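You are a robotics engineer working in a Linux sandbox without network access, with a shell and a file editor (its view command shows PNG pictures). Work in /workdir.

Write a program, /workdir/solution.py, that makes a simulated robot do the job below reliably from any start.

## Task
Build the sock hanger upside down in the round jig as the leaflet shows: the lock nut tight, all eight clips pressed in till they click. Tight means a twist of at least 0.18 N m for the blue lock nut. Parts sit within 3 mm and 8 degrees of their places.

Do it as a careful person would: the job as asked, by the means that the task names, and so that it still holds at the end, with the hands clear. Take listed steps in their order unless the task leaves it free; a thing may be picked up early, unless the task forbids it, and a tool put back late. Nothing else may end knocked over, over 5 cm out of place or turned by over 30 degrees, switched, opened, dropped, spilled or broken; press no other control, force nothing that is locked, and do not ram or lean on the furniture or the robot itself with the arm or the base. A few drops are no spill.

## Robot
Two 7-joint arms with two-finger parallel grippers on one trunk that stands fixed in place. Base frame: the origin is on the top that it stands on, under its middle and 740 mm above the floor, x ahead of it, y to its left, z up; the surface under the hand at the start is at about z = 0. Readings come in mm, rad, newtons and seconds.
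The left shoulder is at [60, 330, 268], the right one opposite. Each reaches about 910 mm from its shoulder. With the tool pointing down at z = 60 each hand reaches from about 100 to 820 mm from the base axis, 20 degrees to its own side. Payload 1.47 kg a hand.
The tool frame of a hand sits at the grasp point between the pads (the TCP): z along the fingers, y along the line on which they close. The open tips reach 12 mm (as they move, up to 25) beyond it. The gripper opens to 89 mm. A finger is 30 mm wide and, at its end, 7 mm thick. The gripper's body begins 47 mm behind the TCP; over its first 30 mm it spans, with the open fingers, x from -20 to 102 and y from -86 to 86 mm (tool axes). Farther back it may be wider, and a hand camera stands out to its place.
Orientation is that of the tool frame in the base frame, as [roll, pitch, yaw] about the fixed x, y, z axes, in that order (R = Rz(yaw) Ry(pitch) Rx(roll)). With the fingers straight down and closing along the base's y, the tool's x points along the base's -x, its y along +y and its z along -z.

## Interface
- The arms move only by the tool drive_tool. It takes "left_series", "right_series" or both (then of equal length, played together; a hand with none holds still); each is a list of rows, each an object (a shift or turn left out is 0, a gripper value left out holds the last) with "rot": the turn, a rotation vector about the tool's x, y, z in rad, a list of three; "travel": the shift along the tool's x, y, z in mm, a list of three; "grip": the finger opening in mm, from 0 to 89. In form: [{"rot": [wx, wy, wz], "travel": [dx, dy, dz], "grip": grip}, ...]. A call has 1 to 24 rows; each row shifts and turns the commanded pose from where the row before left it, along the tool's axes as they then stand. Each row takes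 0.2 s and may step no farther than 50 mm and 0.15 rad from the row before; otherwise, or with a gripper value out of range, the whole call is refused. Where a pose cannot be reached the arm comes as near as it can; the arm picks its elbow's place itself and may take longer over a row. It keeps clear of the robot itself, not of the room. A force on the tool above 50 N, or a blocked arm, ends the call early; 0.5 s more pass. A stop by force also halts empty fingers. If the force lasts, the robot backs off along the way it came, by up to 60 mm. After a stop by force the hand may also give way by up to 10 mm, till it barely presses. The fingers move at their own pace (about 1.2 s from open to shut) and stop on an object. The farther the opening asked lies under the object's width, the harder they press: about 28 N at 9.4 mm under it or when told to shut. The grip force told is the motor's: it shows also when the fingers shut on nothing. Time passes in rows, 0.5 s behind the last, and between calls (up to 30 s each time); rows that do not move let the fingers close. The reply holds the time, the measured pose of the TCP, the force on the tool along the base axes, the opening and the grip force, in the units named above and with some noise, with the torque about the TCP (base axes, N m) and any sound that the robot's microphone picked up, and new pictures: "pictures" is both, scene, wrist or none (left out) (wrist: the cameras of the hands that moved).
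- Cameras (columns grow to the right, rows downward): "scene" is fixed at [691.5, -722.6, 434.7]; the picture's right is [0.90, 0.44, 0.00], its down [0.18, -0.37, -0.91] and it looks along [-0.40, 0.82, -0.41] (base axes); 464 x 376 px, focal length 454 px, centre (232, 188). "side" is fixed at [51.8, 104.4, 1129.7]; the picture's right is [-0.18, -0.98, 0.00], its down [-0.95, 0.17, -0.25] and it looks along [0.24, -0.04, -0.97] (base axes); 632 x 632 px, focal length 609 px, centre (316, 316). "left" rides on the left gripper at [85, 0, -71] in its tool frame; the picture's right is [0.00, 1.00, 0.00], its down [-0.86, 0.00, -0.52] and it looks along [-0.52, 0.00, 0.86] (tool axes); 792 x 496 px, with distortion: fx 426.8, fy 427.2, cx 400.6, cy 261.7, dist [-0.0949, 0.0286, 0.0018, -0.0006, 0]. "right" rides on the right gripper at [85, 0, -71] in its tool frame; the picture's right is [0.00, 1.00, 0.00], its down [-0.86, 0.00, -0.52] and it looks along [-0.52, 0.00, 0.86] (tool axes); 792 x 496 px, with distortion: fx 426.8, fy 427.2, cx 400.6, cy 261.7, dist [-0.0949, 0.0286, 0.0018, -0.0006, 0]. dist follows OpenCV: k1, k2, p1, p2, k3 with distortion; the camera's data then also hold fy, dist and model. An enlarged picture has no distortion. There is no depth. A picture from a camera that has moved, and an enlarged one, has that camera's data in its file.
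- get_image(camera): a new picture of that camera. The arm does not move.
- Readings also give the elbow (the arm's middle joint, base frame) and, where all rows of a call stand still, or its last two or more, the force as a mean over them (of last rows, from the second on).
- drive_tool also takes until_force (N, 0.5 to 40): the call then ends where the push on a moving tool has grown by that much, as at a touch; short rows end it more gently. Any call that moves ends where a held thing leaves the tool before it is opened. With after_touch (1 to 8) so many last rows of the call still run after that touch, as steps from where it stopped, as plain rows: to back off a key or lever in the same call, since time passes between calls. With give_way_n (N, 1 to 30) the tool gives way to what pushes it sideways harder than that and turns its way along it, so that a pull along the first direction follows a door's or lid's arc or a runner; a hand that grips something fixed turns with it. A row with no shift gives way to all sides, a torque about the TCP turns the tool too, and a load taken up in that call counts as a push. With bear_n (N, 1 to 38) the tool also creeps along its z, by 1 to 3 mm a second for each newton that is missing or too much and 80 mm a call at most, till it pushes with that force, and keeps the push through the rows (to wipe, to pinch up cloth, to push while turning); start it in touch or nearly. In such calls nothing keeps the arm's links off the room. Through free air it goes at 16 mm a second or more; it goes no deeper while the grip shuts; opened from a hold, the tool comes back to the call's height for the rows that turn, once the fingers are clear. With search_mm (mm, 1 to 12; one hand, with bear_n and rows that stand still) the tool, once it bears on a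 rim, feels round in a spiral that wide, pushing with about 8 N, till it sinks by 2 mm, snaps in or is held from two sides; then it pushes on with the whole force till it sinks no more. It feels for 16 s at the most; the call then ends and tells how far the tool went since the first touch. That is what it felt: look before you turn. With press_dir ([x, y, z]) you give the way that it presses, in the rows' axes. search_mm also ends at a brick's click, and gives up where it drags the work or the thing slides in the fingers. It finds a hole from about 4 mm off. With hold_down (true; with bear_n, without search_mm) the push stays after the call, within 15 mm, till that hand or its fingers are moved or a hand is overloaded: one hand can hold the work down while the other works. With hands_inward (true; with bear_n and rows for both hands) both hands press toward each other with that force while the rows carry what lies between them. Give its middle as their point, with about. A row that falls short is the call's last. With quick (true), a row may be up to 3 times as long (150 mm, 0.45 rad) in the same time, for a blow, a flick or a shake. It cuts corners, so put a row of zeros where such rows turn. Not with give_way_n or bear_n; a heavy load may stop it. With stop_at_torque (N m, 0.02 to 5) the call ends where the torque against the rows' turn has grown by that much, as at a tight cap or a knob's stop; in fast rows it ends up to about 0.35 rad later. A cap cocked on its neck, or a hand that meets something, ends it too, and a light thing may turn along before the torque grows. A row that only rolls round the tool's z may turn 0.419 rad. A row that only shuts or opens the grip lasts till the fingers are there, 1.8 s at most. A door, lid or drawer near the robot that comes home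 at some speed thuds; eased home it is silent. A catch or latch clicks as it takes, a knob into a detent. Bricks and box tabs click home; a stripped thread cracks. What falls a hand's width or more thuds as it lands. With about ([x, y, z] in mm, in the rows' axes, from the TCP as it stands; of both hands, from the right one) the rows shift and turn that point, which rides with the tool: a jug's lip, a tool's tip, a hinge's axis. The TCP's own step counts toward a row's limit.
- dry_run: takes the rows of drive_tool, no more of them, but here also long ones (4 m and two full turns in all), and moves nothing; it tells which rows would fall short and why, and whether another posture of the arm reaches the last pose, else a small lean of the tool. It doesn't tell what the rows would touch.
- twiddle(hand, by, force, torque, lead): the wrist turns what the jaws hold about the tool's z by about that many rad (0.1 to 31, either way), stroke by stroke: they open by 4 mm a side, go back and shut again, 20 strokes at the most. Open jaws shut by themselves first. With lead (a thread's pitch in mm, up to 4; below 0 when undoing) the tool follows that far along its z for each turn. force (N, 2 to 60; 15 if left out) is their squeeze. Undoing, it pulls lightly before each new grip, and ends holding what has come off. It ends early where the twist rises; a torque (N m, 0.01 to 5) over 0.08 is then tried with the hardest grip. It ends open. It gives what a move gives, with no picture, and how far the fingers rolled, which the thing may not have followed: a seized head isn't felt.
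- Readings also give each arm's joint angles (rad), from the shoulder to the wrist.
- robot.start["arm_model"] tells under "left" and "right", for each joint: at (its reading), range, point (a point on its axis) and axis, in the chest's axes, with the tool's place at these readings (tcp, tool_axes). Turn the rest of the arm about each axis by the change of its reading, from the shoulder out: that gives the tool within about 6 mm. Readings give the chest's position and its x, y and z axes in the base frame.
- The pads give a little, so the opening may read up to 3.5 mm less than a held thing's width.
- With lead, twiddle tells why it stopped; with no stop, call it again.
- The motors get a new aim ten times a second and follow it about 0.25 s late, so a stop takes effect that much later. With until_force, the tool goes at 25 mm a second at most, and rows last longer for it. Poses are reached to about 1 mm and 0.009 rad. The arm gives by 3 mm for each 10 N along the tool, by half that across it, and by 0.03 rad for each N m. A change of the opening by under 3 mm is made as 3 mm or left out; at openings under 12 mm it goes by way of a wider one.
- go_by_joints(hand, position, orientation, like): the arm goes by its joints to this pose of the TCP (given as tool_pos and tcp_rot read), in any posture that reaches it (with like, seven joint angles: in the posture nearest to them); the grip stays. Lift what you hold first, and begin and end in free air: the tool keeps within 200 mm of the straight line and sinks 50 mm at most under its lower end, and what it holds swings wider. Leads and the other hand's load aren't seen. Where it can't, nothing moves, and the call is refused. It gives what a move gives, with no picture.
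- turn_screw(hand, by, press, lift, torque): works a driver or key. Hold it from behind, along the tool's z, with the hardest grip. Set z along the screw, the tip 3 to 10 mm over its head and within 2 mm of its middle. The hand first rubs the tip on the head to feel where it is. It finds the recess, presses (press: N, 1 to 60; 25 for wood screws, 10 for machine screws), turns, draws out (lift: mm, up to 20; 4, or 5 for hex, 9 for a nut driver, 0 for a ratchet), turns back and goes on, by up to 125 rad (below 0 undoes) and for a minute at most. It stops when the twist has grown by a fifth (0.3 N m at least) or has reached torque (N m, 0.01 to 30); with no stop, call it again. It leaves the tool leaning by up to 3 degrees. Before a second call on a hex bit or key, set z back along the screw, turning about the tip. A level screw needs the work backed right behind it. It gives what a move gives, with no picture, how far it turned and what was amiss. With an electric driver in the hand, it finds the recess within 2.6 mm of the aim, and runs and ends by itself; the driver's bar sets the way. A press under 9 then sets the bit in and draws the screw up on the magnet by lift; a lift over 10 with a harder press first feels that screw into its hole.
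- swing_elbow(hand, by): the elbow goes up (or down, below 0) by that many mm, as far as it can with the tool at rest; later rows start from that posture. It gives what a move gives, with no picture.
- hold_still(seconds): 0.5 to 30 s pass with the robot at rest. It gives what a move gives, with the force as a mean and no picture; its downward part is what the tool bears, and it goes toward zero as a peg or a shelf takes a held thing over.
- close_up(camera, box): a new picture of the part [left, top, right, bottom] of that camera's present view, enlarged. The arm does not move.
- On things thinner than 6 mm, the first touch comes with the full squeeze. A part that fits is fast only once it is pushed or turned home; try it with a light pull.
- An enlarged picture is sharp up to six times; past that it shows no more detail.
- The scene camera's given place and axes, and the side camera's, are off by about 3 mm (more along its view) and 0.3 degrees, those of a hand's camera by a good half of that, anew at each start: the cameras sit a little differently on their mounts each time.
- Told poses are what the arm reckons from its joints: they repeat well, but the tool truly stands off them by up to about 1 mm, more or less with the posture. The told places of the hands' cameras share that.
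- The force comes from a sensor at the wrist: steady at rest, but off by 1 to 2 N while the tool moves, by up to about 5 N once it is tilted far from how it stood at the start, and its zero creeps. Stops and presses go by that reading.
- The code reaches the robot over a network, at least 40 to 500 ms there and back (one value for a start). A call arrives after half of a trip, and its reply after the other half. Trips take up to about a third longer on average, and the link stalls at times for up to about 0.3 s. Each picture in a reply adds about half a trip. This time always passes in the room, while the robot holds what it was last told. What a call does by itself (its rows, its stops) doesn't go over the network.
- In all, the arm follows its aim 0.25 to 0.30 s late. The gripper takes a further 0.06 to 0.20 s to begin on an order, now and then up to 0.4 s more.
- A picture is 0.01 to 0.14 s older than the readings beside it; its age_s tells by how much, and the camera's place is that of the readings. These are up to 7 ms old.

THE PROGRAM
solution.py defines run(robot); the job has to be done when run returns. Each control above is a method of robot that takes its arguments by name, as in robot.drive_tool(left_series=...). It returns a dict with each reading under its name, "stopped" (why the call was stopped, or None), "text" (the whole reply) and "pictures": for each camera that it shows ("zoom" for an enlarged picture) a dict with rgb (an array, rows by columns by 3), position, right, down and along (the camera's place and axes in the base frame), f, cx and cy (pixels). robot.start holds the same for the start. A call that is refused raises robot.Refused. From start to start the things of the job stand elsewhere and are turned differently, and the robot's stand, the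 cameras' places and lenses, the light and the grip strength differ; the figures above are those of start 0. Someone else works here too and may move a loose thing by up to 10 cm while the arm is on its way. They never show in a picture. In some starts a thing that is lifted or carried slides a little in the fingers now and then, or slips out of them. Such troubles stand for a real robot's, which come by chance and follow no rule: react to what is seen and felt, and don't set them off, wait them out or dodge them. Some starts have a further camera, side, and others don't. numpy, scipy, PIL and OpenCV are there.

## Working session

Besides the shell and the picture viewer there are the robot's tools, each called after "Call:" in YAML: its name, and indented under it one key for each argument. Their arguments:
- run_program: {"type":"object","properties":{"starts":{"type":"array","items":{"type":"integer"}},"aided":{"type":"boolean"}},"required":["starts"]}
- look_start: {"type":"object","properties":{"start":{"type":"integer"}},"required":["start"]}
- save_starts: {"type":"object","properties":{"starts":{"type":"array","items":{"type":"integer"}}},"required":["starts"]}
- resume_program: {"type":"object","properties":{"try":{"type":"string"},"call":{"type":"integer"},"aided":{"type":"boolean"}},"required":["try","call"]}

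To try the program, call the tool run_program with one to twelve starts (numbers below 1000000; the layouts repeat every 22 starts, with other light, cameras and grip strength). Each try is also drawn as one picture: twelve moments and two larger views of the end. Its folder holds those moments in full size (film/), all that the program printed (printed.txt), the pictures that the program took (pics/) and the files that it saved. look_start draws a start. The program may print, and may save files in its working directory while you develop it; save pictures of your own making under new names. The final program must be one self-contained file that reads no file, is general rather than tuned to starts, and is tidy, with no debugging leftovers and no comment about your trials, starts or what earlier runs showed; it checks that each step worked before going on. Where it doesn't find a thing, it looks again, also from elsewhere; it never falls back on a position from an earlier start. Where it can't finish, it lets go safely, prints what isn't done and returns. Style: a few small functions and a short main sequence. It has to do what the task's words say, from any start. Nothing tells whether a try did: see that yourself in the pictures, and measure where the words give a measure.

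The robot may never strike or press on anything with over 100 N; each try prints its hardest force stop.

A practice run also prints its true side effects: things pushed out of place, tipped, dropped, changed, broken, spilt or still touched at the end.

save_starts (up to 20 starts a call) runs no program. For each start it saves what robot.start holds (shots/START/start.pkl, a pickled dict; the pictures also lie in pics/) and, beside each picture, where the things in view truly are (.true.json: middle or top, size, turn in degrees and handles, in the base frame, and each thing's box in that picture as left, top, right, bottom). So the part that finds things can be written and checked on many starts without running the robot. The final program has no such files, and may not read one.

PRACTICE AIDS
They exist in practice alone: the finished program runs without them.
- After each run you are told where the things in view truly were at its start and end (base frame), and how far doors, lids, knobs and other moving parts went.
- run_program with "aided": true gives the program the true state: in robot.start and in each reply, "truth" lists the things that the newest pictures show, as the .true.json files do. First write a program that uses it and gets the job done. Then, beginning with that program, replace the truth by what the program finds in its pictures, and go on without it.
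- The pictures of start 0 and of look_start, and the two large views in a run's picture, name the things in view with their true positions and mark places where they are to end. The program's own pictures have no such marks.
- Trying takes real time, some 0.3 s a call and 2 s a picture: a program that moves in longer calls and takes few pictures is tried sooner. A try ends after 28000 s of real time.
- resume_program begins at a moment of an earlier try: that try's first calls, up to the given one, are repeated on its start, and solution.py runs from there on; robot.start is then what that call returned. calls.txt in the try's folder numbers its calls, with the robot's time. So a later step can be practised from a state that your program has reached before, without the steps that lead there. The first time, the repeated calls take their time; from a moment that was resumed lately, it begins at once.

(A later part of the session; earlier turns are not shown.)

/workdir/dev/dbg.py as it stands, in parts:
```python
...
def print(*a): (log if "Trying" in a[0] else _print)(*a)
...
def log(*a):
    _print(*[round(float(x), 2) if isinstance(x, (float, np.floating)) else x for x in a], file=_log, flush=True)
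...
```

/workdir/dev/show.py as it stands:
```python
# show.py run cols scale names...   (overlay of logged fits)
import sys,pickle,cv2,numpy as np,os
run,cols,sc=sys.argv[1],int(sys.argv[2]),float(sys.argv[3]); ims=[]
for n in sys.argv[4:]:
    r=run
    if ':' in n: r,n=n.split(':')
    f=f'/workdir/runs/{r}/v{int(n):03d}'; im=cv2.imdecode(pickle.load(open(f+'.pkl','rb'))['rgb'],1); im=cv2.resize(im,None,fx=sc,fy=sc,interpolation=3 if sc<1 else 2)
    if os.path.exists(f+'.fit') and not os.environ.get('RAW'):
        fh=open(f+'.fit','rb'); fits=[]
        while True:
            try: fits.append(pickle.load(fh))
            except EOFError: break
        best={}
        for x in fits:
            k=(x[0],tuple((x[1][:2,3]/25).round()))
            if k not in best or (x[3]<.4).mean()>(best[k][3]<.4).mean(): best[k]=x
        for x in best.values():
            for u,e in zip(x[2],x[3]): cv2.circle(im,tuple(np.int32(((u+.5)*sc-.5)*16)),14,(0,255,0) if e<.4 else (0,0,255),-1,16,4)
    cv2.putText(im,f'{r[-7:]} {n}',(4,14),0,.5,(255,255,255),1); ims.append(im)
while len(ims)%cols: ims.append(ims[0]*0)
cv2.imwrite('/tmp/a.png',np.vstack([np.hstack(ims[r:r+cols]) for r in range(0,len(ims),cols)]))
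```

```bash
cd /workdir; grep -vE "^   fit measure_load|^   fit inspect|reaches" runs/016_start9/log.txt | cut -c1-190 | sed -n '/BUILT hub/,/BUILT lock/p' | head -130
```

```text
BUILT hub [-0.90 -0.06 62.00 | -0.01 -0.00 -0.02]
look v015 left 128.2 [319.7 195.1 159. ] hd -151 J [ 1.3 -0.7 -0.8  2.7 -0.6  1.1 -1.7]
look v016 left 131.3 [426.5 105.  209.8] hd -88 J [ 1.3 -0.1 -0.8  2.2 -0.1  1.  -0.9]
look v017 left 134.6 [377.2  75.2 209.4] hd -30 J [ 1.3 -0.2 -0.6  2.3 -0.1  1.   0.3]
look v018 left 137.6 [349.6 211.1 149.9] hd 27 J [ 0.9 -0.5 -0.5  2.7 -0.3  0.9  1.1]
look v019 left 140.8 [364.5 179.6 175.4] hd 90 J [ 0.8 -0.4 -0.3  2.6 -0.1  0.9  2.1]
calib left [364.62 150.07 0.27 | 0.00 0.00 90.09] [ 0.83  0.41 -0.54] [ 2.77  2.28 -0.08]
look v020 left 146.4 [490.6 409.5 319.5] hd 0 J [ 1.  -0.3 -1.   1.9 -0.2  1.4  0. ]
look v021 left 151.6 [300.1 570.7 318.9] hd 75 J [ 0.2 -0.7 -0.7  2.2 -0.5  1.5  1. ]
survey [('lock nut', 449.0, 312.0, -5), ('orange arm', 448.0, 545.0, -81), ('orange arm', 226.0, 510.0, -114), ('teal arm', 253.0, 364.0, -89), ('orange arm', 118.0, 496.0, -127), ('teal arm
plan teal arm [175. 352.   8.] 4 None cpu 0.21
plan teal arm [253. 364.   7.] 4 lean 7 -> 0 cpu 0.15
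look v022 left 160.9 [262.5 365.   77.7] hd 91 J [ 0.2 -0.7 -0.5  3.  -0.4  0.9  1.7]
  . l 165.9 drive 7 {'until_force': 4} [255.8 364.8  27.9] F [0.5 0.3 0.1] T [-0.03  0.09  0.01] w 17.9 J3 -0.5 
  . l 167.2 drive 1 {} [255.9 364.8  28.2] F [-0.2 -0.2  3.7] T [-0.2   0.11 -0.04] w 8.1 J3 -0.5 
look v023 left 177.1 [364.3 223.7 120. ] hd -90 J [ 1.3 -0.6 -1.   2.7 -0.6  0.9 -0.8]
   fit measure JIG 1.00 n253 d [0.00 0.21 -0.01 | -0.00 0.00 0.00]
   fit measure HUB 0.89 n112 d [-0.14 0.17 -0.00 | 0.00 0.00 0.05]
   over [ 0.8  -0.05  9.51] [-0.32  0.09  0.37]
  . l 182.0 drive 6 {'until_force': 4} [365.3 223.7  99.7] F [0.5 0.3 0.4] T [-0.06  0.08  0.01] w 8.1 J3 -1.1 stopped in row 6 (left hand): TOUCH
height -0.69
look v024 left 187.7 [364.9 223.8 144.6] hd -90 J [ 1.3 -0.6 -0.9  2.6 -0.6  1.  -0.8]
   fit measure JIG 1.00 n252 d [-0.03 0.05 0.02 | 0.00 -0.00 -0.00]
   fit measure teal 0.82 n208 d [-0.16 -0.57 -0.01 | -0.00 -0.01 0.08]
BUILT teal arm [20.30 -0.45 71.99 | -0.00 -0.01 0.00]
plan teal arm [175. 352.   8.] 3 lean 21 -> 8 cpu 0.15
look v025 left 197.5 [198.7 375.9  79.3] hd 92 J [ 0.1 -0.7 -0.6  3.  -0.3  1.2  1.6]
  . l 202.5 drive 8 {'until_force': 4} [182.6 368.3  32.2] F [0.7 0.4 0.4] T [-0.05  0.1   0.03] w 17.9 J3 -0.6 
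  . l 203.9 drive 1 {} [182.9 368.8  32.6] F [0.5 0.4 2.4] T [-0.05  0.09  0.06] w 8.8 J3 -0.6 
look v026 left 212.2 [304.5 150.1 125.2] hd -1 J [ 1.  -0.3 -0.4  2.7 -0.1  0.9  0.6]
   fit measure JIG 1.00 n184 d [0.28 0.21 -0.01 | -0.00 -0.00 0.02]
   fit measure HUB 0.92 n142 d [-0.07 -0.39 -0.00 | -0.00 -0.00 -0.47]
   over [0.08 0.09 8.69] [-0.31 -0.1  -0.07]
  . l 217.0 drive 6 {'until_force': 4} [305.4 149.8 109. ] F [0.4 0.3 0.2] T [-0.04  0.06  0.  ] w 8.3 J3 -0.4 stopped in row 5 (left hand): TOUCH
height 3.39
look v027 left 220.0 [305.1 150.3 124.6] hd -1 J [ 1.  -0.3 -0.4  2.7 -0.1  0.9  0.6]
   fit measure JIG 1.00 n183 d [0.27 0.24 -0.01 | -0.00 -0.00 0.02]
   fit measure HUB 0.96 n141 d [-0.26 -0.09 -0.00 | -0.00 -0.00 2.30]
   over [-0.03  0.66  9.42] [ 0.1  -0.2   0.17]
  . l 224.8 drive 6 {'until_force': 4} [305.3 149.6 107.3] F [0.2 0.4 0.8] T [-0.04  0.04  0.02] w 8.3 J3 -0.4 stopped in row 5 (left hand): TOUCH
height 1.63
look v028 left 230.0 [311.2 149.5 152.6] hd -2 J [ 1.  -0.4 -0.4  2.6 -0.1  1.   0.6]
   fit measure JIG 1.00 n195 d [0.43 0.10 -0.02 | -0.00 -0.00 0.02]
   fit measure teal 0.92 n199 d [-0.02 0.06 -0.01 | -0.00 -0.01 -0.13]
BUILT teal arm [-2.13 21.10 71.99 | 0.01 -0.01 88.51]
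plan teal arm [320. 331.   7.] 2 lean 0 -> 0 cpu 0.11
look v029 left 236.9 [319.6 331.5  76.9] hd 95 J [ 0.3 -0.5 -0.3  3.  -0.2  0.6  1.8]
  . l 241.9 drive 8 {'until_force': 4} [319.5 331.8  26.3] F [0.3 0.5 0.3] T [-0.07  0.05  0.  ] w 18.5 J3 -0.4 
  . l 243.3 drive 1 {} [319.4 331.9  26.2] F [0.3 0.5 0.2] T [-0.08  0.05  0.01] w 8.1 J3 -0.4 
look v030 left 252.5 [365.3  75.5 117. ] hd 89 J [ 0.6 -0.1  0.1  2.5  0.   0.7  2.2]
   fit measure JIG 1.00 n192 d [0.48 0.29 -0.00 | 0.00 0.00 -0.02]
   fit measure HUB 0.92 n97 d [-0.28 0.25 -0.00 | -0.00 -0.00 0.90]
   over [0.85 0.1  9.06] [ 0.21  0.1  -0.27]
  . l 257.3 drive 6 {'until_force': 4} [366.   73.5  98.5] F [0.4 0.4 0.8] T [-0.09  0.07  0.01] w 8.1 J3 0.1 stopped in row 6 (left hand): TOUCH
height -0.05
look v031 left 262.9 [365.2  74.9 143.9] hd 89 J [ 0.6 -0.1  0.1  2.4  0.   0.8  2.3]
   fit measure JIG 1.00 n184 d [0.36 0.18 -0.01 | 0.00 0.00 -0.02]
   fit measure teal 0.89 n208 d [0.66 0.45 -0.01 | 0.00 -0.01 -0.12]
BUILT teal arm [-23.80 -1.60 71.99 | 0.02 0.00 179.10]
plan teal arm [380. 375.   8.] 1 lean 0 -> 0 cpu 0.18
look v032 left 269.4 [380.2 375.4  75.7] hd 81 J [ 0.2 -0.2 -0.4  2.8 -0.2  0.6  1.4]
  . l 274.5 drive 8 {'until_force': 4} [379.5 375.4  25.8] F [0.6 0.4 0.4] T [-0.07  0.09  0.  ] w 17.9 J3 -0.4 
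  . l 275.8 drive 1 {} [379.6 376.5  25.7] F [0.5 0.4 0.5] T [-0.05  0.07  0.01] w 8.1 J3 -0.4 
look v033 left 287.9 [440.2 150.3 117. ] hd -179 J [ 1.   0.  -0.6  2.4  0.   0.8 -2.7]
   fit measure JIG 1.00 n94 d [-0.11 0.12 0.00 | -0.00 -0.00 0.01]
   fit measure HUB 0.84 n76 d [-0.30 -0.18 -0.00 | 0.00 -0.00 0.41]
   over [-0.33 -0.48  9.27] [-0.09  0.11 -0.28]
  . l 292.8 drive 6 {'until_force': 4} [439.7 149.7  97.5] F [0.4 0.6 0.9] T [-0.06  0.11  0.  ] w 8.1 J3 -0.6 stopped in row 6 (left hand): TOUCH
height -1.3
look v034 left 298.2 [439.6 150.4 142.8] hd -180 J [ 1.  -0.1 -0.6  2.4 -0.   0.8 -2.7]
   fit measure JIG 1.00 n92 d [-0.01 0.09 -0.00 | 0.00 -0.00 0.04]
   fit measure teal 0.77 n207 d [-0.06 0.09 -0.00 | -0.00 -0.00 -0.32]
BUILT teal arm [-0.68 -21.73 72.00 | -0.00 -0.00 -89.81]
plan orange arm [118. 496.   8.] 4 lean 8 -> 8 cpu 0.16
look v035 left 308.9 [129.9 510.6  77.7] hd 53 J [-0.7 -0.7 -0.6  3.  -0.5  1.   0.1]
  . l 314.1 drive 8 {'until_force': 4} [124.6 506.9  28.1] F [0.1 0.6 0.4] T [-0.07  0.03  0.01] w 17.9 J3 -0.7 
  . l 315.5 drive 1 {} [124.6 506.9  28. ] F [0.2 0.6 0.5] T [-0.07  0.04  0.01] w 8.1 J3 -0.7 
look v036 left 324.0 [332.  180.4 119.6] hd -47 J [ 0.5 -0.3  0.1  2.6 -0.   0.9 -0.3]
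   fit measure JIG 1.00 n153 d [0.23 0.03 0.01 | 0.00 -0.00 0.05]
   fit measure HUB 0.89 n123 d [-0.16 -0.06 -0.00 | -0.00 0.00 -0.03]
   over [-0.02  0.41  9.23] [-0.32 -0.18 -0.07]
  . l 329.0 drive 6 {'until_force': 4} [333.1 180.4 100.2] F [0.5 0.2 1.1] T [-0.04  0.09  0.01] w 8.1 J3 0.1 stopped in row 6 (left hand): TOUCH
height -0.15
look v037 left 334.6 [337.1 175.7 144.6] hd -47 J [ 0.5 -0.3  0.1  2.6 -0.   1.  -0.3]
   fit measure JIG 1.00 n171 d [0.03 0.03 0.01 | 0.00 -0.00 0.02]
   fit measure orange 0.76 n160 d [0.14 -0.24 -0.00 | -0.00 -0.00 0.25]
BUILT orange arm [12.50 15.54 72.00 | 0.00 -0.00 42.65]
plan orange arm [226. 510.   8.] 3 lean 0 -> 0 cpu 0.16
look v038 left 342.1 [229.7 517.2  76.8] hd 66 J [-0.5 -0.5 -0.4  3.  -0.3  0.7  0.5]
  . l 347.1 drive 7 {'until_force': 4} [229.7 518.2  26.8] F [0.3 0.5 0.3] T [-0.07  0.06  0.  ] w 17.7 J3 -0.4 
  . l 348.6 drive 1 {} [229.8 518.2  26.8] F [0.3 0.4 0.3] T [-0.06  0.04  0.  ] w 8.1 J3 -0.4 
look v039 left 359.8 [398.6 183.6 117.8] hd -134 J [ 0.7 -0.2 -0.3  2.6 -0.1  0.7 -1.9]
   fit measure JIG 0.99 n144 d [0.00 -0.09 0.02 | -0.00 0.00 0.01]
   fit measure HUB 0.88 n99 d [-0.05 -0.01 -0.00 | 0.00 0.00 -0.07]
   over [ 0.16 -0.26  8.98] [-0.21  0.08  0.2 ]
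  . l 364.8 drive 6 {'until_force': 4} [398.8 184.2  98.7] F [0.4 0.7 1.1] T [-0.1   0.04  0.  ] w 8.1 J3 -0.3 stopped in row 6 (left hand): TOUCH
height 0.18
look v040 left 370.4 [399.  183.9 143.9] hd -134 J [ 0.7 -0.2 -0.3  2.5 -0.1  0.8 -1.8]
   fit measure JIG 1.00 n111 d [0.09 0.02 0.03 | 0.00 0.00 0.04]
   fit measure orange 0.76 n176 d [0.71 0.19 -0.00 | 0.00 -0.01 0.29]
BUILT orange arm [14.48 -15.13 72.00 | -0.00 -0.01 -43.98]
plan orange arm [425. 433.   7.] 2 lean 0 -> 0 cpu 0.2
look v041 left 381.0 [425.1 441.1  76. ] hd 93 J [ 0.  -0.  -0.3  2.6 -0.   0.6  1.3]
  . l 386.0 drive 7 {'until_force': 4} [424.  441.8  26.4] F [0.4 0.7 0.3] T [-0.1   0.05  0.  ] w 17.2 J3 -0.3 
  . l 387.4 drive 1 {} [423.9 441.8  26.4] F [0.3 0.7 0.4] T [-0.11  0.04 -0.01] w 8.1 J3 -0.3 
look v042 left 395.1 [329.9 114.7 117.9] hd 42 J [ 0.5 -0.2  0.1  2.6  0.   0.7  1.4]
   fit measure JIG 1.00 n111 d [0.25 0.37 0.01 | -0.00 -0.00 0.01]
   fit measure HUB 0.82 n77 d [0.24 -0.56 -0.00 | -0.00 -0.00 -0.58]
   over [0.17 0.12 9.04] [0.02 0.19 0.03]
  . l 400.2 drive 6 {'until_force': 4} [331.3 114.4  98.1] F [0.1 0.6 1. ] T [-0.07  0.04  0.  ] w 8.1 J3 0.1 stopped in row 6 (left hand): TOUCH
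height -0.41
look v043 left 405.3 [331.6 114.9 143.5] hd 41 J [ 0.5 -0.3  0.1  2.6  0.1  0.8  1.3]
   fit measure JIG 1.00 n125 d [0.22 0.13 0.02 | -0.00 -0.00 0.02]
   fit measure orange 0.80 n179 d [0.07 0.29 -0.00 | -0.00 -0.01 -0.57]
BUILT orange arm [-18.01 13.43 72.00 | 0.01 -0.00 131.08]
plan orange arm [448. 545.   8.] 1 lean 16 -> 16 cpu 0.56
look v044 left 413.5 [443.8 573.6  77.3] hd -81 J [ 0.1  0.4 -0.8  2.1  0.6  1.  -2.5]
  . l 418.4 drive 7 {'until_force': 4} [445.8 560.   29. ] F [0.3 0.8 0.4] T [-0.1   0.05 -0.02] w 18.5 J3 -0.7 
  . l 419.9 drive 1 {} [445.2 559.7  29.8] F [0.4 0.8 0.5] T [-0.09  0.09 -0.01] w 8.1 J3 -0.7 
look v045 left 428.0 [396.4 119.6 121.2] hd -45 J [ 0.6 -0.2 -0.1  2.7  0.1  0.4 -0.4]
   fit measure JIG 1.00 n139 d [0.13 0.27 0.00 | -0.00 0.00 -0.00]
   fit measure HUB 0.00 n2 d [0.00 0.00 0.00 | -0.00 -0.00 0.00]
   over [ 0.44 -0.37  8.86] [-0.2  -0.13 -0.13]
  . l 432.9 drive 6 {'until_force': 4} [396.4 119.1 101.9] F [0.6 0.7 1. ] T [-0.05  0.08 -0.03] w 8.1 J3 -0.1 stopped in row 6 (left hand): TOUCH
height 0.16
look v046 left 438.2 [387.4 128.5 144.9] hd -46 J [ 0.6 -0.3 -0.1  2.7  0.1  0.5 -0.4]
   fit measure JIG 1.00 n102 d [0.17 0.07 0.02 | -0.00 0.00 0.03]
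   fit measure orange 0.94 n202 d [0.56 -0.05 0.00 | 0.00 0.00 -0.09]
BUILT orange arm [-16.85 -17.16 72.00 | 0.00 0.00 -135.40]
plan lock nut [449. 312.  11.] 12 lean 0 -> 0 cpu 0.58
```

View /workdir/runs/016_start9/film.png

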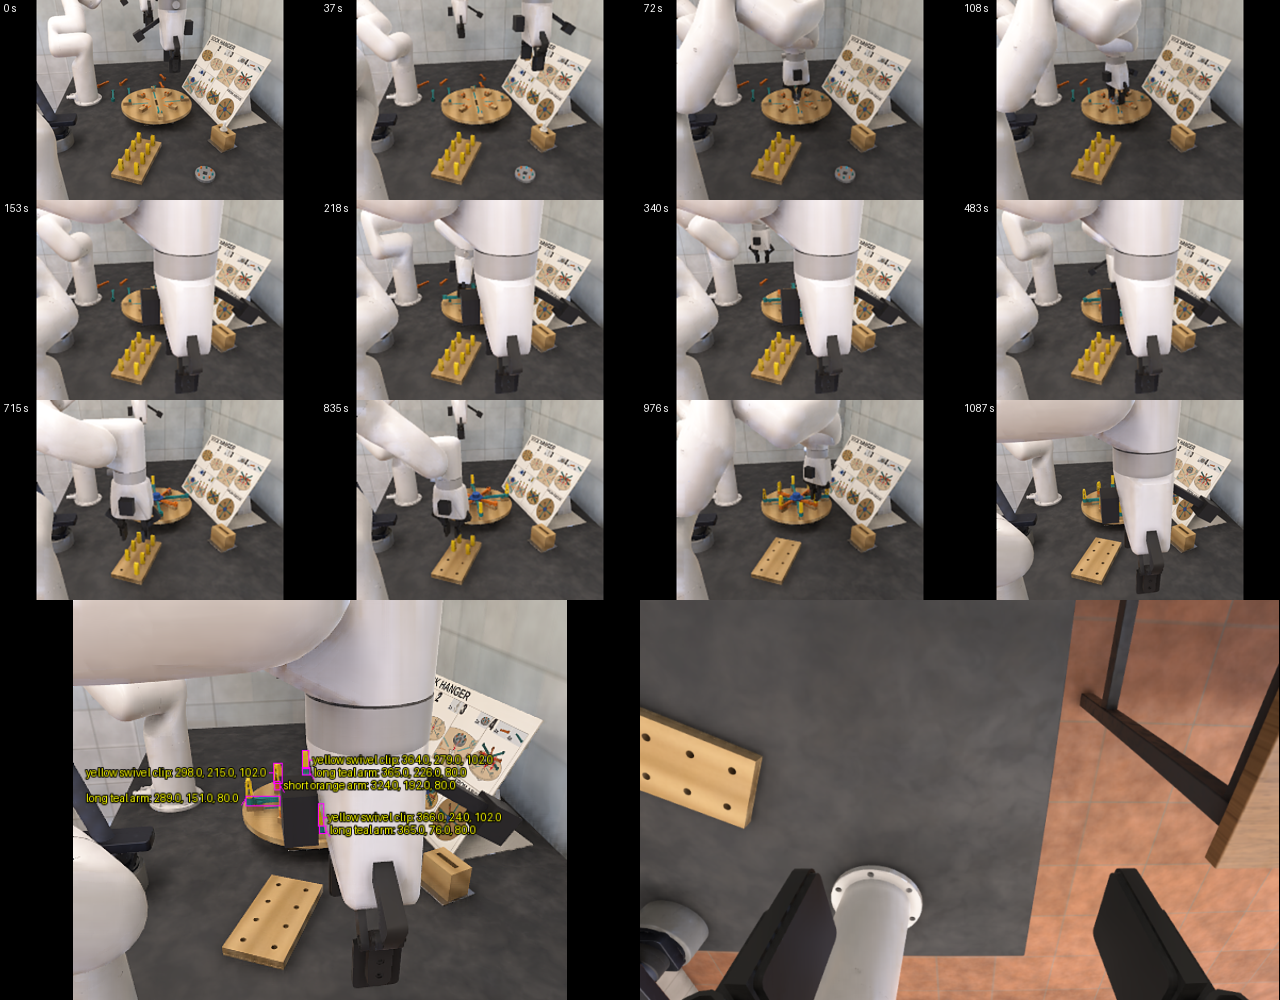

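```bash
cd /workdir; grep -vE "^   fit measure_load|^   fit inspect|reaches|fit measure JIG|drive 1 |'until_force': 4} .* w 2[0-9]" runs/016_start9/log.txt | sed -n '/plan lock/,$p' | sed -e 's/ J \[.*//; s/ T \[[^]]*\]//; s/stopped in row//' | cut -c1-170 | grep -v "^look.*hd" | head -120
```

```text
plan lock nut [449. 312.  11.] 12 lean 0 -> 0 cpu 0.58
  . l 450.1 drive 7 {'until_force': 4} [448.4 313.6  30.8] F [0.4 0.7 0.2] w 44.5 J3 -0.0 
   over [ 0.27  0.72 19.26] [ 0.2  -0.14 -0.21]
height 8.66
  . l 482.6 twidd 0 {'by': 6.283185307179586, 'lead': 1.5, 'torque': 0.26} [365.  150.6 118.8] F [0.5 0.9 0.4] w 43.9 J3 -0.1 fingers rolled: 6.283 strokes: 3
  . l 547.0 twidd 0 {'by': 12.566370614359172, 'lead': 1.5, 'torque': 0.26} [364.3 148.3 117.9] F [0.7 1.  0.4] w 43.7 J3 -0.7 fingers rolled: 12.566 strokes: 6
  . l 593.2 twidd 0 {'by': 12.566370614359172, 'lead': 1.5, 'torque': 0.26} [364.1 149.1 115.2] F [0.7 1.3 0.3] w 43.9 J3 -0.6 fingers rolled: 12.566 strokes: 5
  . l 643.3 twidd 0 {'by': 9.42477796076938, 'lead': 1.5, 'torque': 0.26} [364.9 146.7 114.4] F [0.9 1.1 0.2] w 42.9 J3 -0.9 fingers rolled: 6.388 strokes: 5 stopped: the
  . l 647.9 drive 11 {'until_force': 3} [364.7 150.5 107.8] F [0.7 1.2 0.4] w 42.9 J3 -0.7  10 (left hand): TOUCH
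flange 83.93
   fit measure NUT 0.70 n156 d [3.15 -1.61 0.00 | -0.00 0.00 2.40]
BUILT lock nut [-3.53 -0.18 80.00 | 0.00 0.01 -147.60]
plan clip [ 220. -177.   31.] 16 lean 0 -> 0 cpu 0.43
plan clip [ 220. -176.   31.] 16 lean 0 -> 0 cpu 0.41
   fit measure teal 0.80 n94 d [-0.77 3.02 0.00 | -0.00 0.00 -0.75]
   over [ 0.46 -0.46 11.99] [0.03 0.01 0.02]
  . r 693.0 drive 7 {'until_force': 4} [365.9 274.8 126.3] F [-0.6  0.2  0.3] w 12.0 J3 0.6  7 (right hand): TOUCH
height 0.89
  . r 694.8 drive 6 {'bear_n': 12, 'give_way_n': 1.5} [365.9 275.1 125.9] F [-0.5 -1.6 12. ] w 12.0 J3 0.6 
  . r 696.7 drive 6 {'bear_n': 18, 'give_way_n': 1.5} [366.  274.9 124.6] F [-0.3  0.3 17.4] w 12.0 J3 0.6 heard: snap
   fit measure CLIP 0.82 n79 d [0.51 -0.29 -0.00 | -0.00 0.00 -0.77]
BUILT clip [126.03 0.89 87.01 | -0.00 0.00 -0.77]
plan clip [ 265. -199.   31.] 14 lean 0 -> 0 cpu 0.38
plan clip [ 265. -198.   31.] 14 lean 0 -> 0 cpu 0.32
   fit measure teal 0.81 n100 d [1.38 -0.34 0.00 | -0.00 0.00 0.71]
   over [ 0.25  0.51 11.63] [-0.07  0.24 -0.08]
  . r 738.3 drive 7 {'until_force': 4} [238.6 150.3 126.5] F [-0.8  0.6  0.3] w 12.0 J3 0.7  7 (right hand): TOUCH
height 1.13
  . r 740.2 drive 6 {'bear_n': 12, 'give_way_n': 1.5} [238.6 151.3 126.1] F [-1.4 -0.2 11.2] w 12.0 J3 0.7 
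  . r 742.0 drive 6 {'bear_n': 18, 'give_way_n': 1.5} [238.4 151.5 125. ] F [-1.  -1.1 17.9] w 12.0 J3 0.7 heard: snap
   fit measure CLIP 0.71 n80 d [0.28 0.18 -0.00 | -0.00 0.00 -0.04]
BUILT clip [-0.47 128.75 87.01 | -0.00 0.00 88.47]
plan clip [ 240. -135.   31.] 12 lean 0 -> 0 cpu 0.36
   fit measure teal 0.96 n128 d [0.54 -2.34 -0.00 | 0.00 -0.00 1.49]
   over [-0.1   0.06 12.02] [ 0.2  -0.1  -0.03]
  . r 773.9 drive 7 {'until_force': 4} [366.3  18.4 127. ] F [-0.6  1.1  0.2] w 12.0 J3 0.7  6 (right hand): TOUCH
height 1.62
  . r 775.8 drive 6 {'bear_n': 12, 'give_way_n': 1.5} [366.9  19.4 126.7] F [-0.6  0.9 11.3] w 12.0 J3 0.7 
  . r 777.6 drive 6 {'bear_n': 18, 'give_way_n': 1.5} [366.8  19.5 126.7] F [-0.7  0.7 16.2] w 12.0 J3 0.7 
  . r 779.5 drive 6 {'bear_n': 24, 'give_way_n': 1.5} [366.8  19.3 126.5] F [-1.6  1.4 22.9] w 12.0 J3 0.7 
  . r 781.4 drive 6 {'bear_n': 30, 'give_way_n': 1.5} [366.5  19.  125.5] F [-0.2  1.3 27.7] w 12.0 J3 0.7 heard: snap
   fit measure CLIP 0.90 n78 d [-0.12 0.79 -0.00 | 0.00 0.00 -0.70]
BUILT clip [-130.41 0.44 87.01 | 0.00 0.00 -1.59]
plan clip [ 286. -157.   31.] 10 lean 0 -> 0 cpu 0.32
   fit measure teal 0.81 n96 d [0.81 0.24 0.00 | 0.00 0.00 0.65]
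   over [-0.91 -0.46 11.83] [ 0.09  0.29 -0.27]
  . r 813.1 drive 7 {'until_force': 4} [494.1 150.8 126.6] F [-0.7  0.1  0.3] w 12.0 J3 0.6  7 (right hand): TOUCH
height 1.23
  . r 815.0 drive 6 {'bear_n': 12, 'give_way_n': 1.5} [494.5 151.3 126.3] F [-1.4 -0.7 11.2] w 12.0 J3 0.6 
  . r 816.9 drive 6 {'bear_n': 18, 'give_way_n': 1.5} [494.4 151.1 126.2] F [-1.4 -0.7 17.1] w 12.0 J3 0.6 
  . r 818.7 drive 6 {'bear_n': 24, 'give_way_n': 1.5} [494.3 150.7 126.1] F [-0.1  0.9 22.1] w 12.0 J3 0.6 
  . r 820.6 drive 6 {'bear_n': 30, 'give_way_n': 1.5} [494.  150.8 125.3] F [-1.2 -0.4 30. ] w 12.0 J3 0.6 heard: snap
   fit measure CLIP 0.62 n76 d [-1.22 -2.68 0.00 | 0.00 0.00 1.61]
BUILT clip [-1.58 -127.32 87.00 | 0.00 0.00 -88.21]
plan clip [261. -94.  31.] 8 lean 0 -> 0 cpu 0.27
   fit measure orange 0.78 n89 d [-0.01 -0.29 0.00 | -0.00 0.00 1.15]
   over [-0.28 -0.01 11.76] [-0.02 -0.11  0.26]
  . r 853.3 drive 7 {'until_force': 4} [303.1 213.  126.1] F [-1.1  0.8  0.4] w 12.0 J3 0.8  7 (right hand): TOUCH
height 0.76
  . r 855.2 drive 6 {'bear_n': 12, 'give_way_n': 1.5} [303.  214.3 125.8] F [-1.1  0.4 11. ] w 12.0 J3 0.8 
  . r 857.0 drive 6 {'bear_n': 18, 'give_way_n': 1.5} [302.9 214.4 125.7] F [ 0.1  0.8 17.7] w 12.0 J3 0.8 
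  . r 858.9 drive 6 {'bear_n': 24, 'give_way_n': 1.5} [303.  214.4 124.6] F [-0.6  0.3 23.1] w 12.0 J3 0.8 heard: snap
   fit measure CLIP 0.81 n77 d [1.23 0.69 -0.00 | -0.00 0.00 -0.31]
BUILT clip [63.64 65.10 87.00 | -0.00 0.00 42.34]
plan clip [ 306. -116.   31.] 6 lean 0 -> 0 cpu 0.21
   fit measure orange 0.85 n87 d [-0.44 0.09 0.00 | 0.00 0.00 -0.24]
   over [ 0.15 -0.13 11.93] [ 0.03 -0.06 -0.04]
  . r 892.5 drive 7 {'until_force': 4} [429.4 214.2 125.9] F [-0.6  0.3  0.1] w 12.0 J3 0.7  7 (right hand): TOUCH
height 0.53
  . r 894.3 drive 6 {'bear_n': 12, 'give_way_n': 1.5} [429.4 214.4 125.6] F [-0.9 -0.5 11.3] w 12.0 J3 0.7 
  . r 896.2 drive 6 {'bear_n': 18, 'give_way_n': 1.5} [429.3 214.3 125.5] F [-1.6 -1.1 18.2] w 12.0 J3 0.7 
  . r 898.0 drive 6 {'bear_n': 24, 'give_way_n': 1.5} [429.4 213.8 124.6] F [-0.5 -0.4 22.9] w 12.0 J3 0.7 heard: snap
   fit measure CLIP 0.74 n79 d [0.16 0.16 0.00 | 0.00 0.00 1.03]
BUILT clip [64.62 -63.58 87.00 | 0.00 -0.00 -42.96]
plan clip [280. -52.  31.] 4 lean 0 -> 0 cpu 0.13
   fit measure orange 0.85 n126 d [1.19 -2.81 -0.00 | 0.00 -0.00 2.91]
   over [-0.04 -0.18 12.13] [ 0.02  0.12 -0.09]
  . r 929.1 drive 7 {'until_force': 4} [299.2  84.4 126.6] F [-0.7  0.7  0.1] w 12.0 J3 1.1  7 (right hand): TOUCH
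height 1.23
  . r 931.0 drive 6 {'bear_n': 12, 'give_way_n': 1.5} [299.1  85.  126.3] F [-0.1  0.4 10.5] w 12.0 J3 1.1 
  . r 932.9 drive 6 {'bear_n': 18, 'give_way_n': 1.5} [299.2  85.3 126.2] F [-1.4 -1.2 18.9] w 12.0 J3 1.1 
  . r 934.7 drive 6 {'bear_n': 24, 'give_way_n': 1.5} [299.   84.9 125.5] F [-0.3  0.3 23.7] w 12.0 J3 1.1 heard: snap
   fit measure CLIP 0.79 n78 d [0.13 0.02 -0.00 | 0.00 0.00 -0.39]
BUILT clip [-65.19 66.44 87.01 | 0.00 0.00 -49.31]
  . r 948.5 go_by 0 {'position': [329.4, -450.3, 280.2], 'orientation': [-3.138, -0.002, -0.004], 'like': [np.float64(-0.4234082689288568), -0.65, 0, 2.4, 0, 1.35, np.flo
plan clip [326. -74.  31.] 2 lean 0 -> 0 cpu 0.21
   fit measure orange 0.72 n152 d [0.20 -2.64 -0.00 | -0.00 0.00 2.92]
   over [ 0.31 -0.08 12.13] [-0.12  0.02 -0.06]
  . r 974.3 drive 7 {'until_force': 4} [433.9  84.3 126.2] F [-0.8  0.6 -0.2] w 13.3 J3 0.9  7 (right hand): TOUCH
height 0.83
  . r 976.2 drive 6 {'bear_n': 12, 'give_way_n': 1.5} [434.1  84.9 125.8] F [-1.2  0.4 12.2] w 13.3 J3 0.9 
  . r 978.1 drive 6 {'bear_n': 18, 'give_way_n': 1.5} [433.9  84.8 125.7] F [-1.2  0.  18. ] w 13.3 J3 0.9 
  . r 979.9 drive 6 {'bear_n': 24, 'give_way_n': 1.5} [433.9  84.8 125.6] F [-0.2  0.7 23.5] w 13.3 J3 0.9 
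  . r 981.8 drive 6 {'bear_n': 30, 'give_way_n': 1.5} [434.   84.6 123.9] F [-1.3 -0.7 28.8] w 13.3 J3 0.9 heard: snap
   fit measure CLIP 0.73 n75 d [-0.00 -1.22 -0.00 | 0.00 0.00 -1.12]
BUILT clip [-65.26 -67.92 87.00 | 0.00 0.00 43.48]
  . r 995.0 drive 6 {'until_force': 4} [366.  149.8 111.1] F [-0.4  0.9 -0.5] w 48.4 J3 0.7 
  . r 1007.5 twidd 0 {'by': 6.283185307179586, 'lead': 1.5, 'torque': 0.26} [366.1 148.1 111.4] F [-0.4  0.9 -0.2] w 43.2 J3 0.7 fingers rolled: 0.017 strokes: 2 stopped:
  . r 1010.6 drive 8 {'until_force': 3} [365.6 151.1 110.8] F [-2.   0.6  4.4] w 43.2 J3 0.7  8 (right hand): TOUCH
flange 86.9
   fit measure teal 0.34 n117 d [0.71 -1.77 0.00 | -0.01 -0.00 0.24]
   fit measure teal 0.54 n126 d [2.16 -7.03 0.00 | 0.01 0.00 4.58]
   fit measure teal 0.17 n129 d [-1.39 -2.51 0.00 | 0.00 0.00 0.82]
   fit measure teal 0.13 n119 d [-1.10 0.82 0.00 | -0.00 0.00 0.20]
   fit measure orange 0.38 n85 d [6.51 -4.55 0.00 | -0.00 -0.00 5.17]
   fit measure orange 0.24 n106 d [2.24 4.70 -0.00 | 0.00 -0.00 -4.67]
   fit measure orange 0.34 n121 d [-3.19 -6.59 -0.00 | -0.00 -0.01 6.94]
   fit measure orange 0.23 n118 d [-1.51 0.71 0.00 | -0.00 0.00 -3.35]
   fit measure NUT 0.25 n150 d [-7.04 1.52 0.01 | -0.00 0.00 -1.51]
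   fit measure CLIP 0.27 n59 d [2.71 -0.86 0.00 | -0.00 -0.00 5.12]
   fit measure CLIP 0.73 n32 d [1.86 1.02 0.00 | 0.00 0.01 5.22]
   fit measure CLIP 0.21 n61 d [-3.16 0.27 -0.00 | -0.00 0.00 2.57]
   fit measure CLIP 0.12 n65 d [-0.51 -4.87 -0.00 | 0.00 0.00 -0.66]
   fit measure CLIP 0.62 n59 d [5.87 1.66 0.00 | -0.00 0.01 3.64]
   fit measure CLIP 0.48 n60 d [1.65 -1.33 0.00 | -0.00 0.00 -6.95]
   fit measure CLIP 0.65 n61 d [3.35 -1.21 -0.00 | -0.01 -0.00 6.86]
   fit measure CLIP 0.38 n53 d [7.18 3.04 0.00 | -0.00 0.00 -4.93]
FINAL [('t', 0.34, -2.0, 1.9), ('t', 0.54, 1.7, 2.9), ('t', 0.17, -2.8, 0.2), ('t', 0.13, 0.4, -1.0), ('o', 0.38, -2.0, -0.4), ('o', 0.24, -0.6, 0.8), ('o', 0.34, -1.0, 1
  . r 1041.6 drive 6 {'until_force': 4} [366.3 150.  110.5] F [-0.2  0.7 -0.2] w 48.1 J3 0.7 
  . r 1054.2 twidd 0 {'by': 6.283185307179586, 'lead': 1.5, 'torque': 0.26} [366.5 150.5 110.7] F [-0.4  1.1 -0.5] w 42.4 J3 0.7 fingers rolled: 0.017 strokes: 2 stopped:
```

```bash
cd /workdir; grep -E "^look" runs/016_start9/log.txt | sed -e 's/ J \[.*//' | tail -26; python3 - <<'E'
import re
for l in open('/workdir/runs/016_start9/log.txt'):
    if l.startswith('look') and 800<float(l.split()[3])<830: print(l[:60])
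E
```

```text
look v058 right 755.5 [ 239.6 -135.4  103.8] hd 71
look v059 right 768.9 [366.   19.7 147.3] hd 89
look v060 right 786.6 [361.5  14.4 152.4] hd 89
look v061 right 793.3 [ 286.4 -157.4  104.7] hd 67
look v062 right 807.9 [494.2 148.4 147.4] hd 0
look v063 right 826.5 [490.2 145.1 145.3] hd 0
look v064 right 833.6 [260.1 -93.5 104.4] hd 68
look v065 right 848.1 [303.4 213.5 147.6] hd 132
look v066 right 864.7 [301.1 208.8 152.8] hd 132
look v067 right 872.7 [ 305.5 -115.6  103.7] hd 67
look v068 right 887.3 [430.2 213.5 147.8] hd 46
look v069 right 904.3 [427.  209.7 149.8] hd 46
look v070 right 911.1 [280.3 -52.7 104.1] hd 67
look v071 right 924.4 [299.9  85.5 146.6] hd 41
look v072 right 940.4 [296.   79.9 157.6] hd 42
look v073 right 955.5 [325.7 -74.6 104.2] hd -25
look v074 right 969.2 [432.7  82.7 147.9] hd 44
look v075 right 987.6 [430.7  79.  149.5] hd 44
look v076 right 1018.4 [392.1  96.4 255.4] hd -63
look v077 right 1022.1 [423.8 167.4 255.5] hd 17
look v078 right 1025.8 [358.8 209.5 255.4] hd 97
look v079 right 1029.6 [306.6 151.8 254.9] hd 178
look v080 right 1064.8 [393.1  95.6 255.7] hd -63
look v081 right 1068.5 [423.9 167.2 255.1] hd 17
look v082 right 1072.2 [359.  209.4 255.5] hd 97
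look v083 right 1076.0 [306.7 151.9 255.6] hd 178
look v062 right 807.9 [494.2 148.4 147.4] hd 0 J [ 0.4  0.8 
look v063 right 826.5 [490.2 145.1 145.3] hd 0 J [ 0.4  0.8 
```

```bash
cd /workdir; awk '$0 ~ /look v062/,/look v064/' runs/016_start9/log.txt | cut -c1-260; grep -n -E " 8(1[3-9]|2[0-9])\.[0-9]" runs/016_start9/calls.txt | cut -c1-260; python3 dev/show.py 016_start9 2 0.8 62 63 80 82
```

```text
look v062 right 807.9 [494.2 148.4 147.4] hd 0 J [ 0.4  0.8  0.6  1.3 -0.4  1.2  1.1]
   fit measure_load CLIP 0.50 n23 d [0.73 -0.19 -0.00 | -0.00 0.00 -0.27]
   fit measure_load CLIP 0.57 n22 d [2.27 0.02 3.13 | 0.01 -6.67 0.08]
   fit measure_load CLIP 0.77 n26 d [-2.11 -0.21 1.81 | -0.08 0.37 -0.05]
   fit measure_load CLIP 0.80 n25 d [-4.66 -0.17 -0.53 | -0.12 10.78 -0.38]
   fit measure_load CLIP 0.75 n21 d [2.60 -0.19 0.50 | -0.07 -6.59 0.13]
   fit measure JIG 0.95 n105 d [0.00 0.04 -0.01 | -0.00 0.00 0.03]
   fit measure teal 0.81 n96 d [0.81 0.24 0.00 | 0.00 0.00 0.65]
   over [-0.91 -0.46 11.83] [ 0.09  0.29 -0.27]
  . r 813.1 drive 7 {'until_force': 4} [494.1 150.8 126.6] F [-0.7  0.1  0.3] T [-0.05 -0.11  0.02] w 12.0 J3 0.6 stopped in row 7 (right hand): TOUCH
height 1.23
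  . r 815.0 drive 6 {'bear_n': 12, 'give_way_n': 1.5} [494.5 151.3 126.3] F [-1.4 -0.7 11.2] T [-0.16 -0.08  0.01] w 12.0 J3 0.6 
  . r 816.9 drive 6 {'bear_n': 18, 'give_way_n': 1.5} [494.4 151.1 126.2] F [-1.4 -0.7 17.1] T [-0.17 -0.08  0.01] w 12.0 J3 0.6 
  . r 818.7 drive 6 {'bear_n': 24, 'give_way_n': 1.5} [494.3 150.7 126.1] F [-0.1  0.9 22.1] T [-0.05 -0.1   0.01] w 12.0 J3 0.6 
  . r 820.6 drive 6 {'bear_n': 30, 'give_way_n': 1.5} [494.  150.8 125.3] F [-1.2 -0.4 30. ] T [-0.17 -0.11  0.04] w 12.0 J3 0.6 heard: snap
look v063 right 826.5 [490.2 145.1 145.3] hd 0 J [ 0.4  0.8  0.6  1.3 -0.4  1.2  1. ]
   fit measure JIG 0.92 n62 d [0.16 -0.14 -0.02 | 0.00 -0.00 -0.03]
   fit measure CLIP 0.62 n76 d [-1.22 -2.68 0.00 | 0.00 0.00 1.61]
BUILT clip [-1.58 -127.32 87.00 | 0.00 0.00 -88.21]
plan clip [261. -94.  31.] 8 lean 0 -> 0 cpu 0.27
look v064 right 833.6 [260.1 -93.5 104.4] hd 68 J [ 0.2 -0.4  0.7  2.8  0.4  0.8 -0.6]
436:436 813.1 s drive_tool
437:437 815.0 s drive_tool
438:438 816.9 s drive_tool
439:439 818.7 s drive_tool
440:440 820.6 s drive_tool
441:441 822.6 s drive_tool
442:442 824.4 s drive_tool
443:443 825.7 s drive_tool
444:444 826.5 s drive_tool
445:445 827.2 s dry_run
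446:446 827.3 s dry_run
447:447 828.2 s drive_tool
448:448 829.0 s drive_tool
```

View /tmp/a.png

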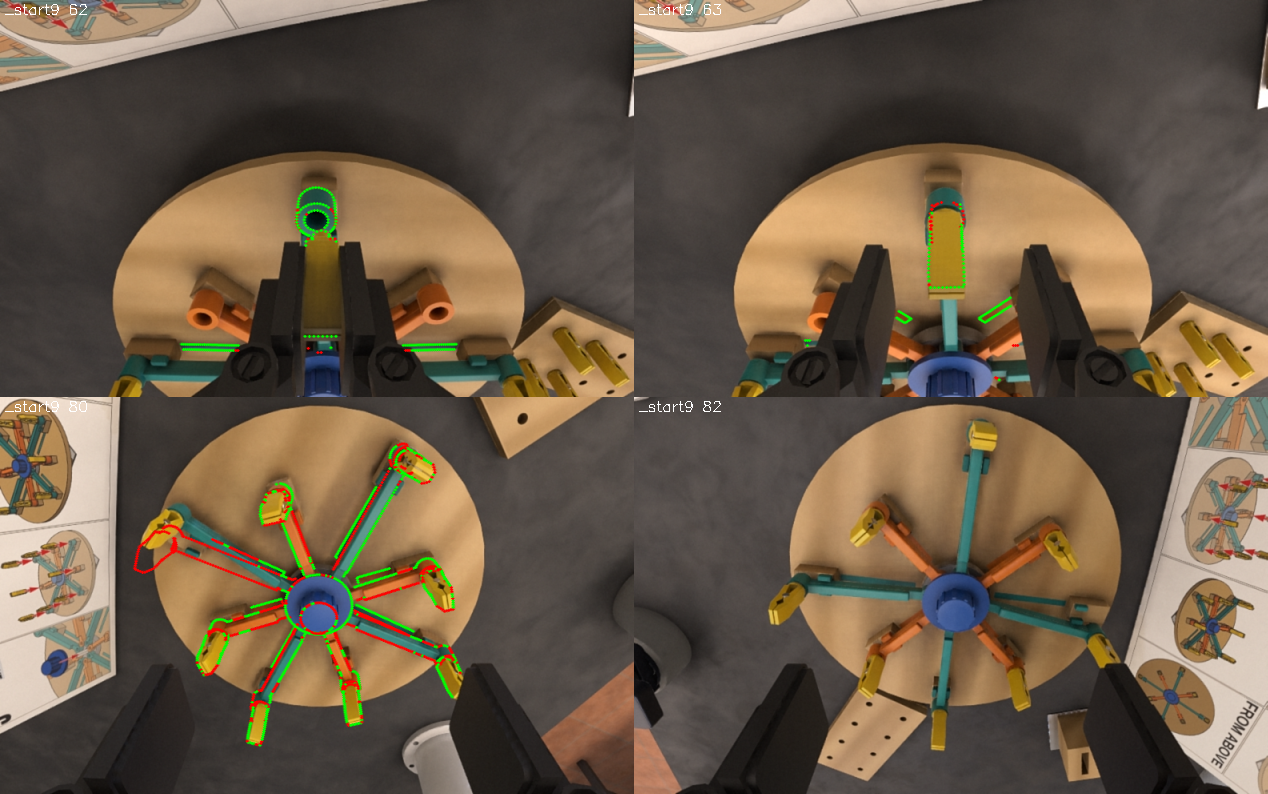

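```bash
cd /workdir; ls dev/old; grep -n -A32 "^def press\|^def fit_clip" dev/old/p*.py | cut -d- -f3- | head -90; ls runs; grep -A4 "heard: snap" runs/015_*/log.txt | grep -E "snap|look" | head -8 | cut -c1-220
```

```text
dbg.py
p1_base.py
p2_shapes.py
p3_vision.py
p4_hand.py
p5_kinds.py
p6_bench.py
p7_job.py
dev/old/p7_job.py:59:def fit_clip(bench, arm):
    hand = bench.hand_for("right")

    def socket():
        return arm.pose @ pose_of((arm_length(arm.kind.colour), 0, 15))
    place = bench.take(hand, CLIPS, [socket() @ level((0, 0, 0), yaw) for yaw in (0, np.pi)])
    seat = bench.insert(hand, lambda: level(socket()[:3, 3], yaw_of(place)), [arm], standing=7)
    hand.heard = ""
    for force in (10, 15, 20, 25, 30, 36):
        hand.drive([{}] * 6, bear_n=force)
        log("pressed", force, (hand.pose @ hand.load.held - seat)[2, 3], hand.heard)
        if "snap" in hand.heard:
            break
    bench.release(hand, level(socket()[:3, 3], yaw_of(place)))


def attempt(bench, kinds, step, *arguments):
    for _ in range(3):
        try:
            return step(bench, *arguments)
        except Dropped:
            hand = bench.active
            point = hand.pose[:3, 3] * (1, 1, 0)
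            hand.grip(89)
            for twist in (-1.2, 0, 1.2):
                hand.travel(hand.viewpoint(point, 330, bearing(point - hand.shoulder) + twist), 190)
                hand.look()
            raise
        except Trouble:
            if bench.active.load:
                raise
            bench.survey(bench.active, kinds)
    raise Trouble("gave up")
002_start0
003_start0
004_start0
005_start0
006_start0
007_start0
007_start1
007_start2
007_start3
007_start4
007_start5
007_start6
007_start7
007_start8
007_start9
008_start3
009_start3
010_start3
011_start3
012_start3
013_start3
013_start5
013_start7
014_start0
014_start3
014_start6
014_start9
015_start6
016_start0
016_start9grep: runs/015_*/log.txt: No such file or directory
```

```bash
cd /workdir; ls runs/015_start6 runs/014_start6 | head -24 | tr '\n' ' '; cat runs/015_start6/printed.txt | cut -c1-200 | head -30; grep -A4 "snap" runs/014_start6/log.txt | grep -E "snap|look" | head -8 | cut -c1-220; cat runs/015_start6/solution.py | tail -30
```

```text
runs/014_start6: calls.txt film film.png log.txt pics printed.txt solution.py v001.pkl v002.pkl v003.pkl v004.pkl v005.pkl v006.pkl v007.pkl v008.pkl v009.fit v009.pkl v010.fit v010.pkl v011.fit v011.pkl v012.fit v012.pkl s 827.5 [493.5, 51.4, 126.9] [3.14, 0.005, -0.005] [-0.4, -0.3, 0.7] [-0.02, -0.03, 0.0] stopped in row 7 (right hand): the force on the tool changed by as much as was asked; the commanded pose now li
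12 830.0 [493.7, 51.2, 126.6] [-3.136, -0.002, -0.005] [-1.0, -0.9, 11.7] [-0.07, 0.06, 0.0] 
rest 831.9 [493.7, 51.2, 126.6] [-3.136, -0.004, -0.005] [-0.9, -1.1, 11.7] [-0.05, 0.06, 0.0] 
18 834.5 [493.6, 51.1, 126.5] [-3.133, -0.009, -0.005] [-0.8, -1.5, 18.0] [-0.11, 0.07, -0.01] 
rest 836.4 [493.6, 51.1, 126.5] [-3.133, -0.009, -0.005] [-0.8, -1.5, 17.9] [-0.11, 0.07, 0.0] 
12 838.5 [493.2, 50.9, 126.6] [-3.133, -0.007, -0.005] [0.2, 0.3, 12.2] [-0.04, 0.03, 0.0] 
rest 840.3 [493.0, 50.8, 126.4] [-3.133, -0.005, -0.005] [0.3, 0.3, 12.3] [-0.04, 0.03, 0.0] 
18 842.5 [493.5, 51.2, 126.3] [-3.131, -0.007, -0.005] [-1.4, -1.2, 18.2] [-0.12, 0.1, 0.0] 
rest 844.4 [493.6, 51.0, 126.4] [-3.131, -0.007, -0.005] [-1.2, -1.1, 18.1] [-0.11, 0.09, 0.0] 
  . r 836.2 drive 6 {'bear_n': 25} [495.   51.8 125.4] F [-7.2 -7.4 24. ] T [-0.25  0.28  0.01] w 12.0 J3 -0.1 heard: snap
pressed 25 0.1 heard: snap
look v054 right 843.2 [493.1  50.7 155.1] hd -0 J [ 0.8  0.4 -0.1  1.7  0.1  1.   0.7]
  . r 887.5 drive 6 {'bear_n': 30} [238.   51.2 125.5] F [ -7.5 -10.5  29.3] T [-0.44  0.19 -0.02] w 12.0 J3 -0.2 heard: snap
pressed 30 0.26 heard: snap
look v057 right 894.7 [238.2  49.3 155.5] hd 179 J [ 1.3 -0.1 -0.2  2.3 -0.   0.9 -2. ]
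  . r 937.0 drive 6 {'bear_n': 25} [365.5 179.5 125.5] F [-5.7 -8.  25. ] T [-0.4   0.2  -0.04] w 12.0 J3 0.0 heard: snap
pressed 25 0.28 heard: snap
import numpy as np
np.set_printoptions(precision=2,suppress=True)
def run(robot):
    def show(tag,r):
        t=[l for l in r['text'].split('\n') if not l.startswith(('left','right','chest','time_s'))]
        print(tag,r['time_s'],r['right_tool_pos'],r['right_tcp_rot'],r['right_ft_force'],r['right_torque'],' '.join(t)[:150])
    show('s',robot.start)
    for f in (12,18):
        try: show(f,robot.drive_tool(right_series=[{}]*8,bear_n=f,give_way_n=1.5))
        except robot.Refused as e: print(e); break
        show('rest',robot.hold_still(seconds=1))
    for f in (12,18):
        show(f,robot.drive_tool(right_series=[{}]*6,bear_n=f))
        show('rest',robot.hold_still(seconds=1))
```

```bash
cd /workdir; RAW=1 python3 dev/show.py 016_start9 2 0.8 69 74 75 78
```

```text
(no output)
```

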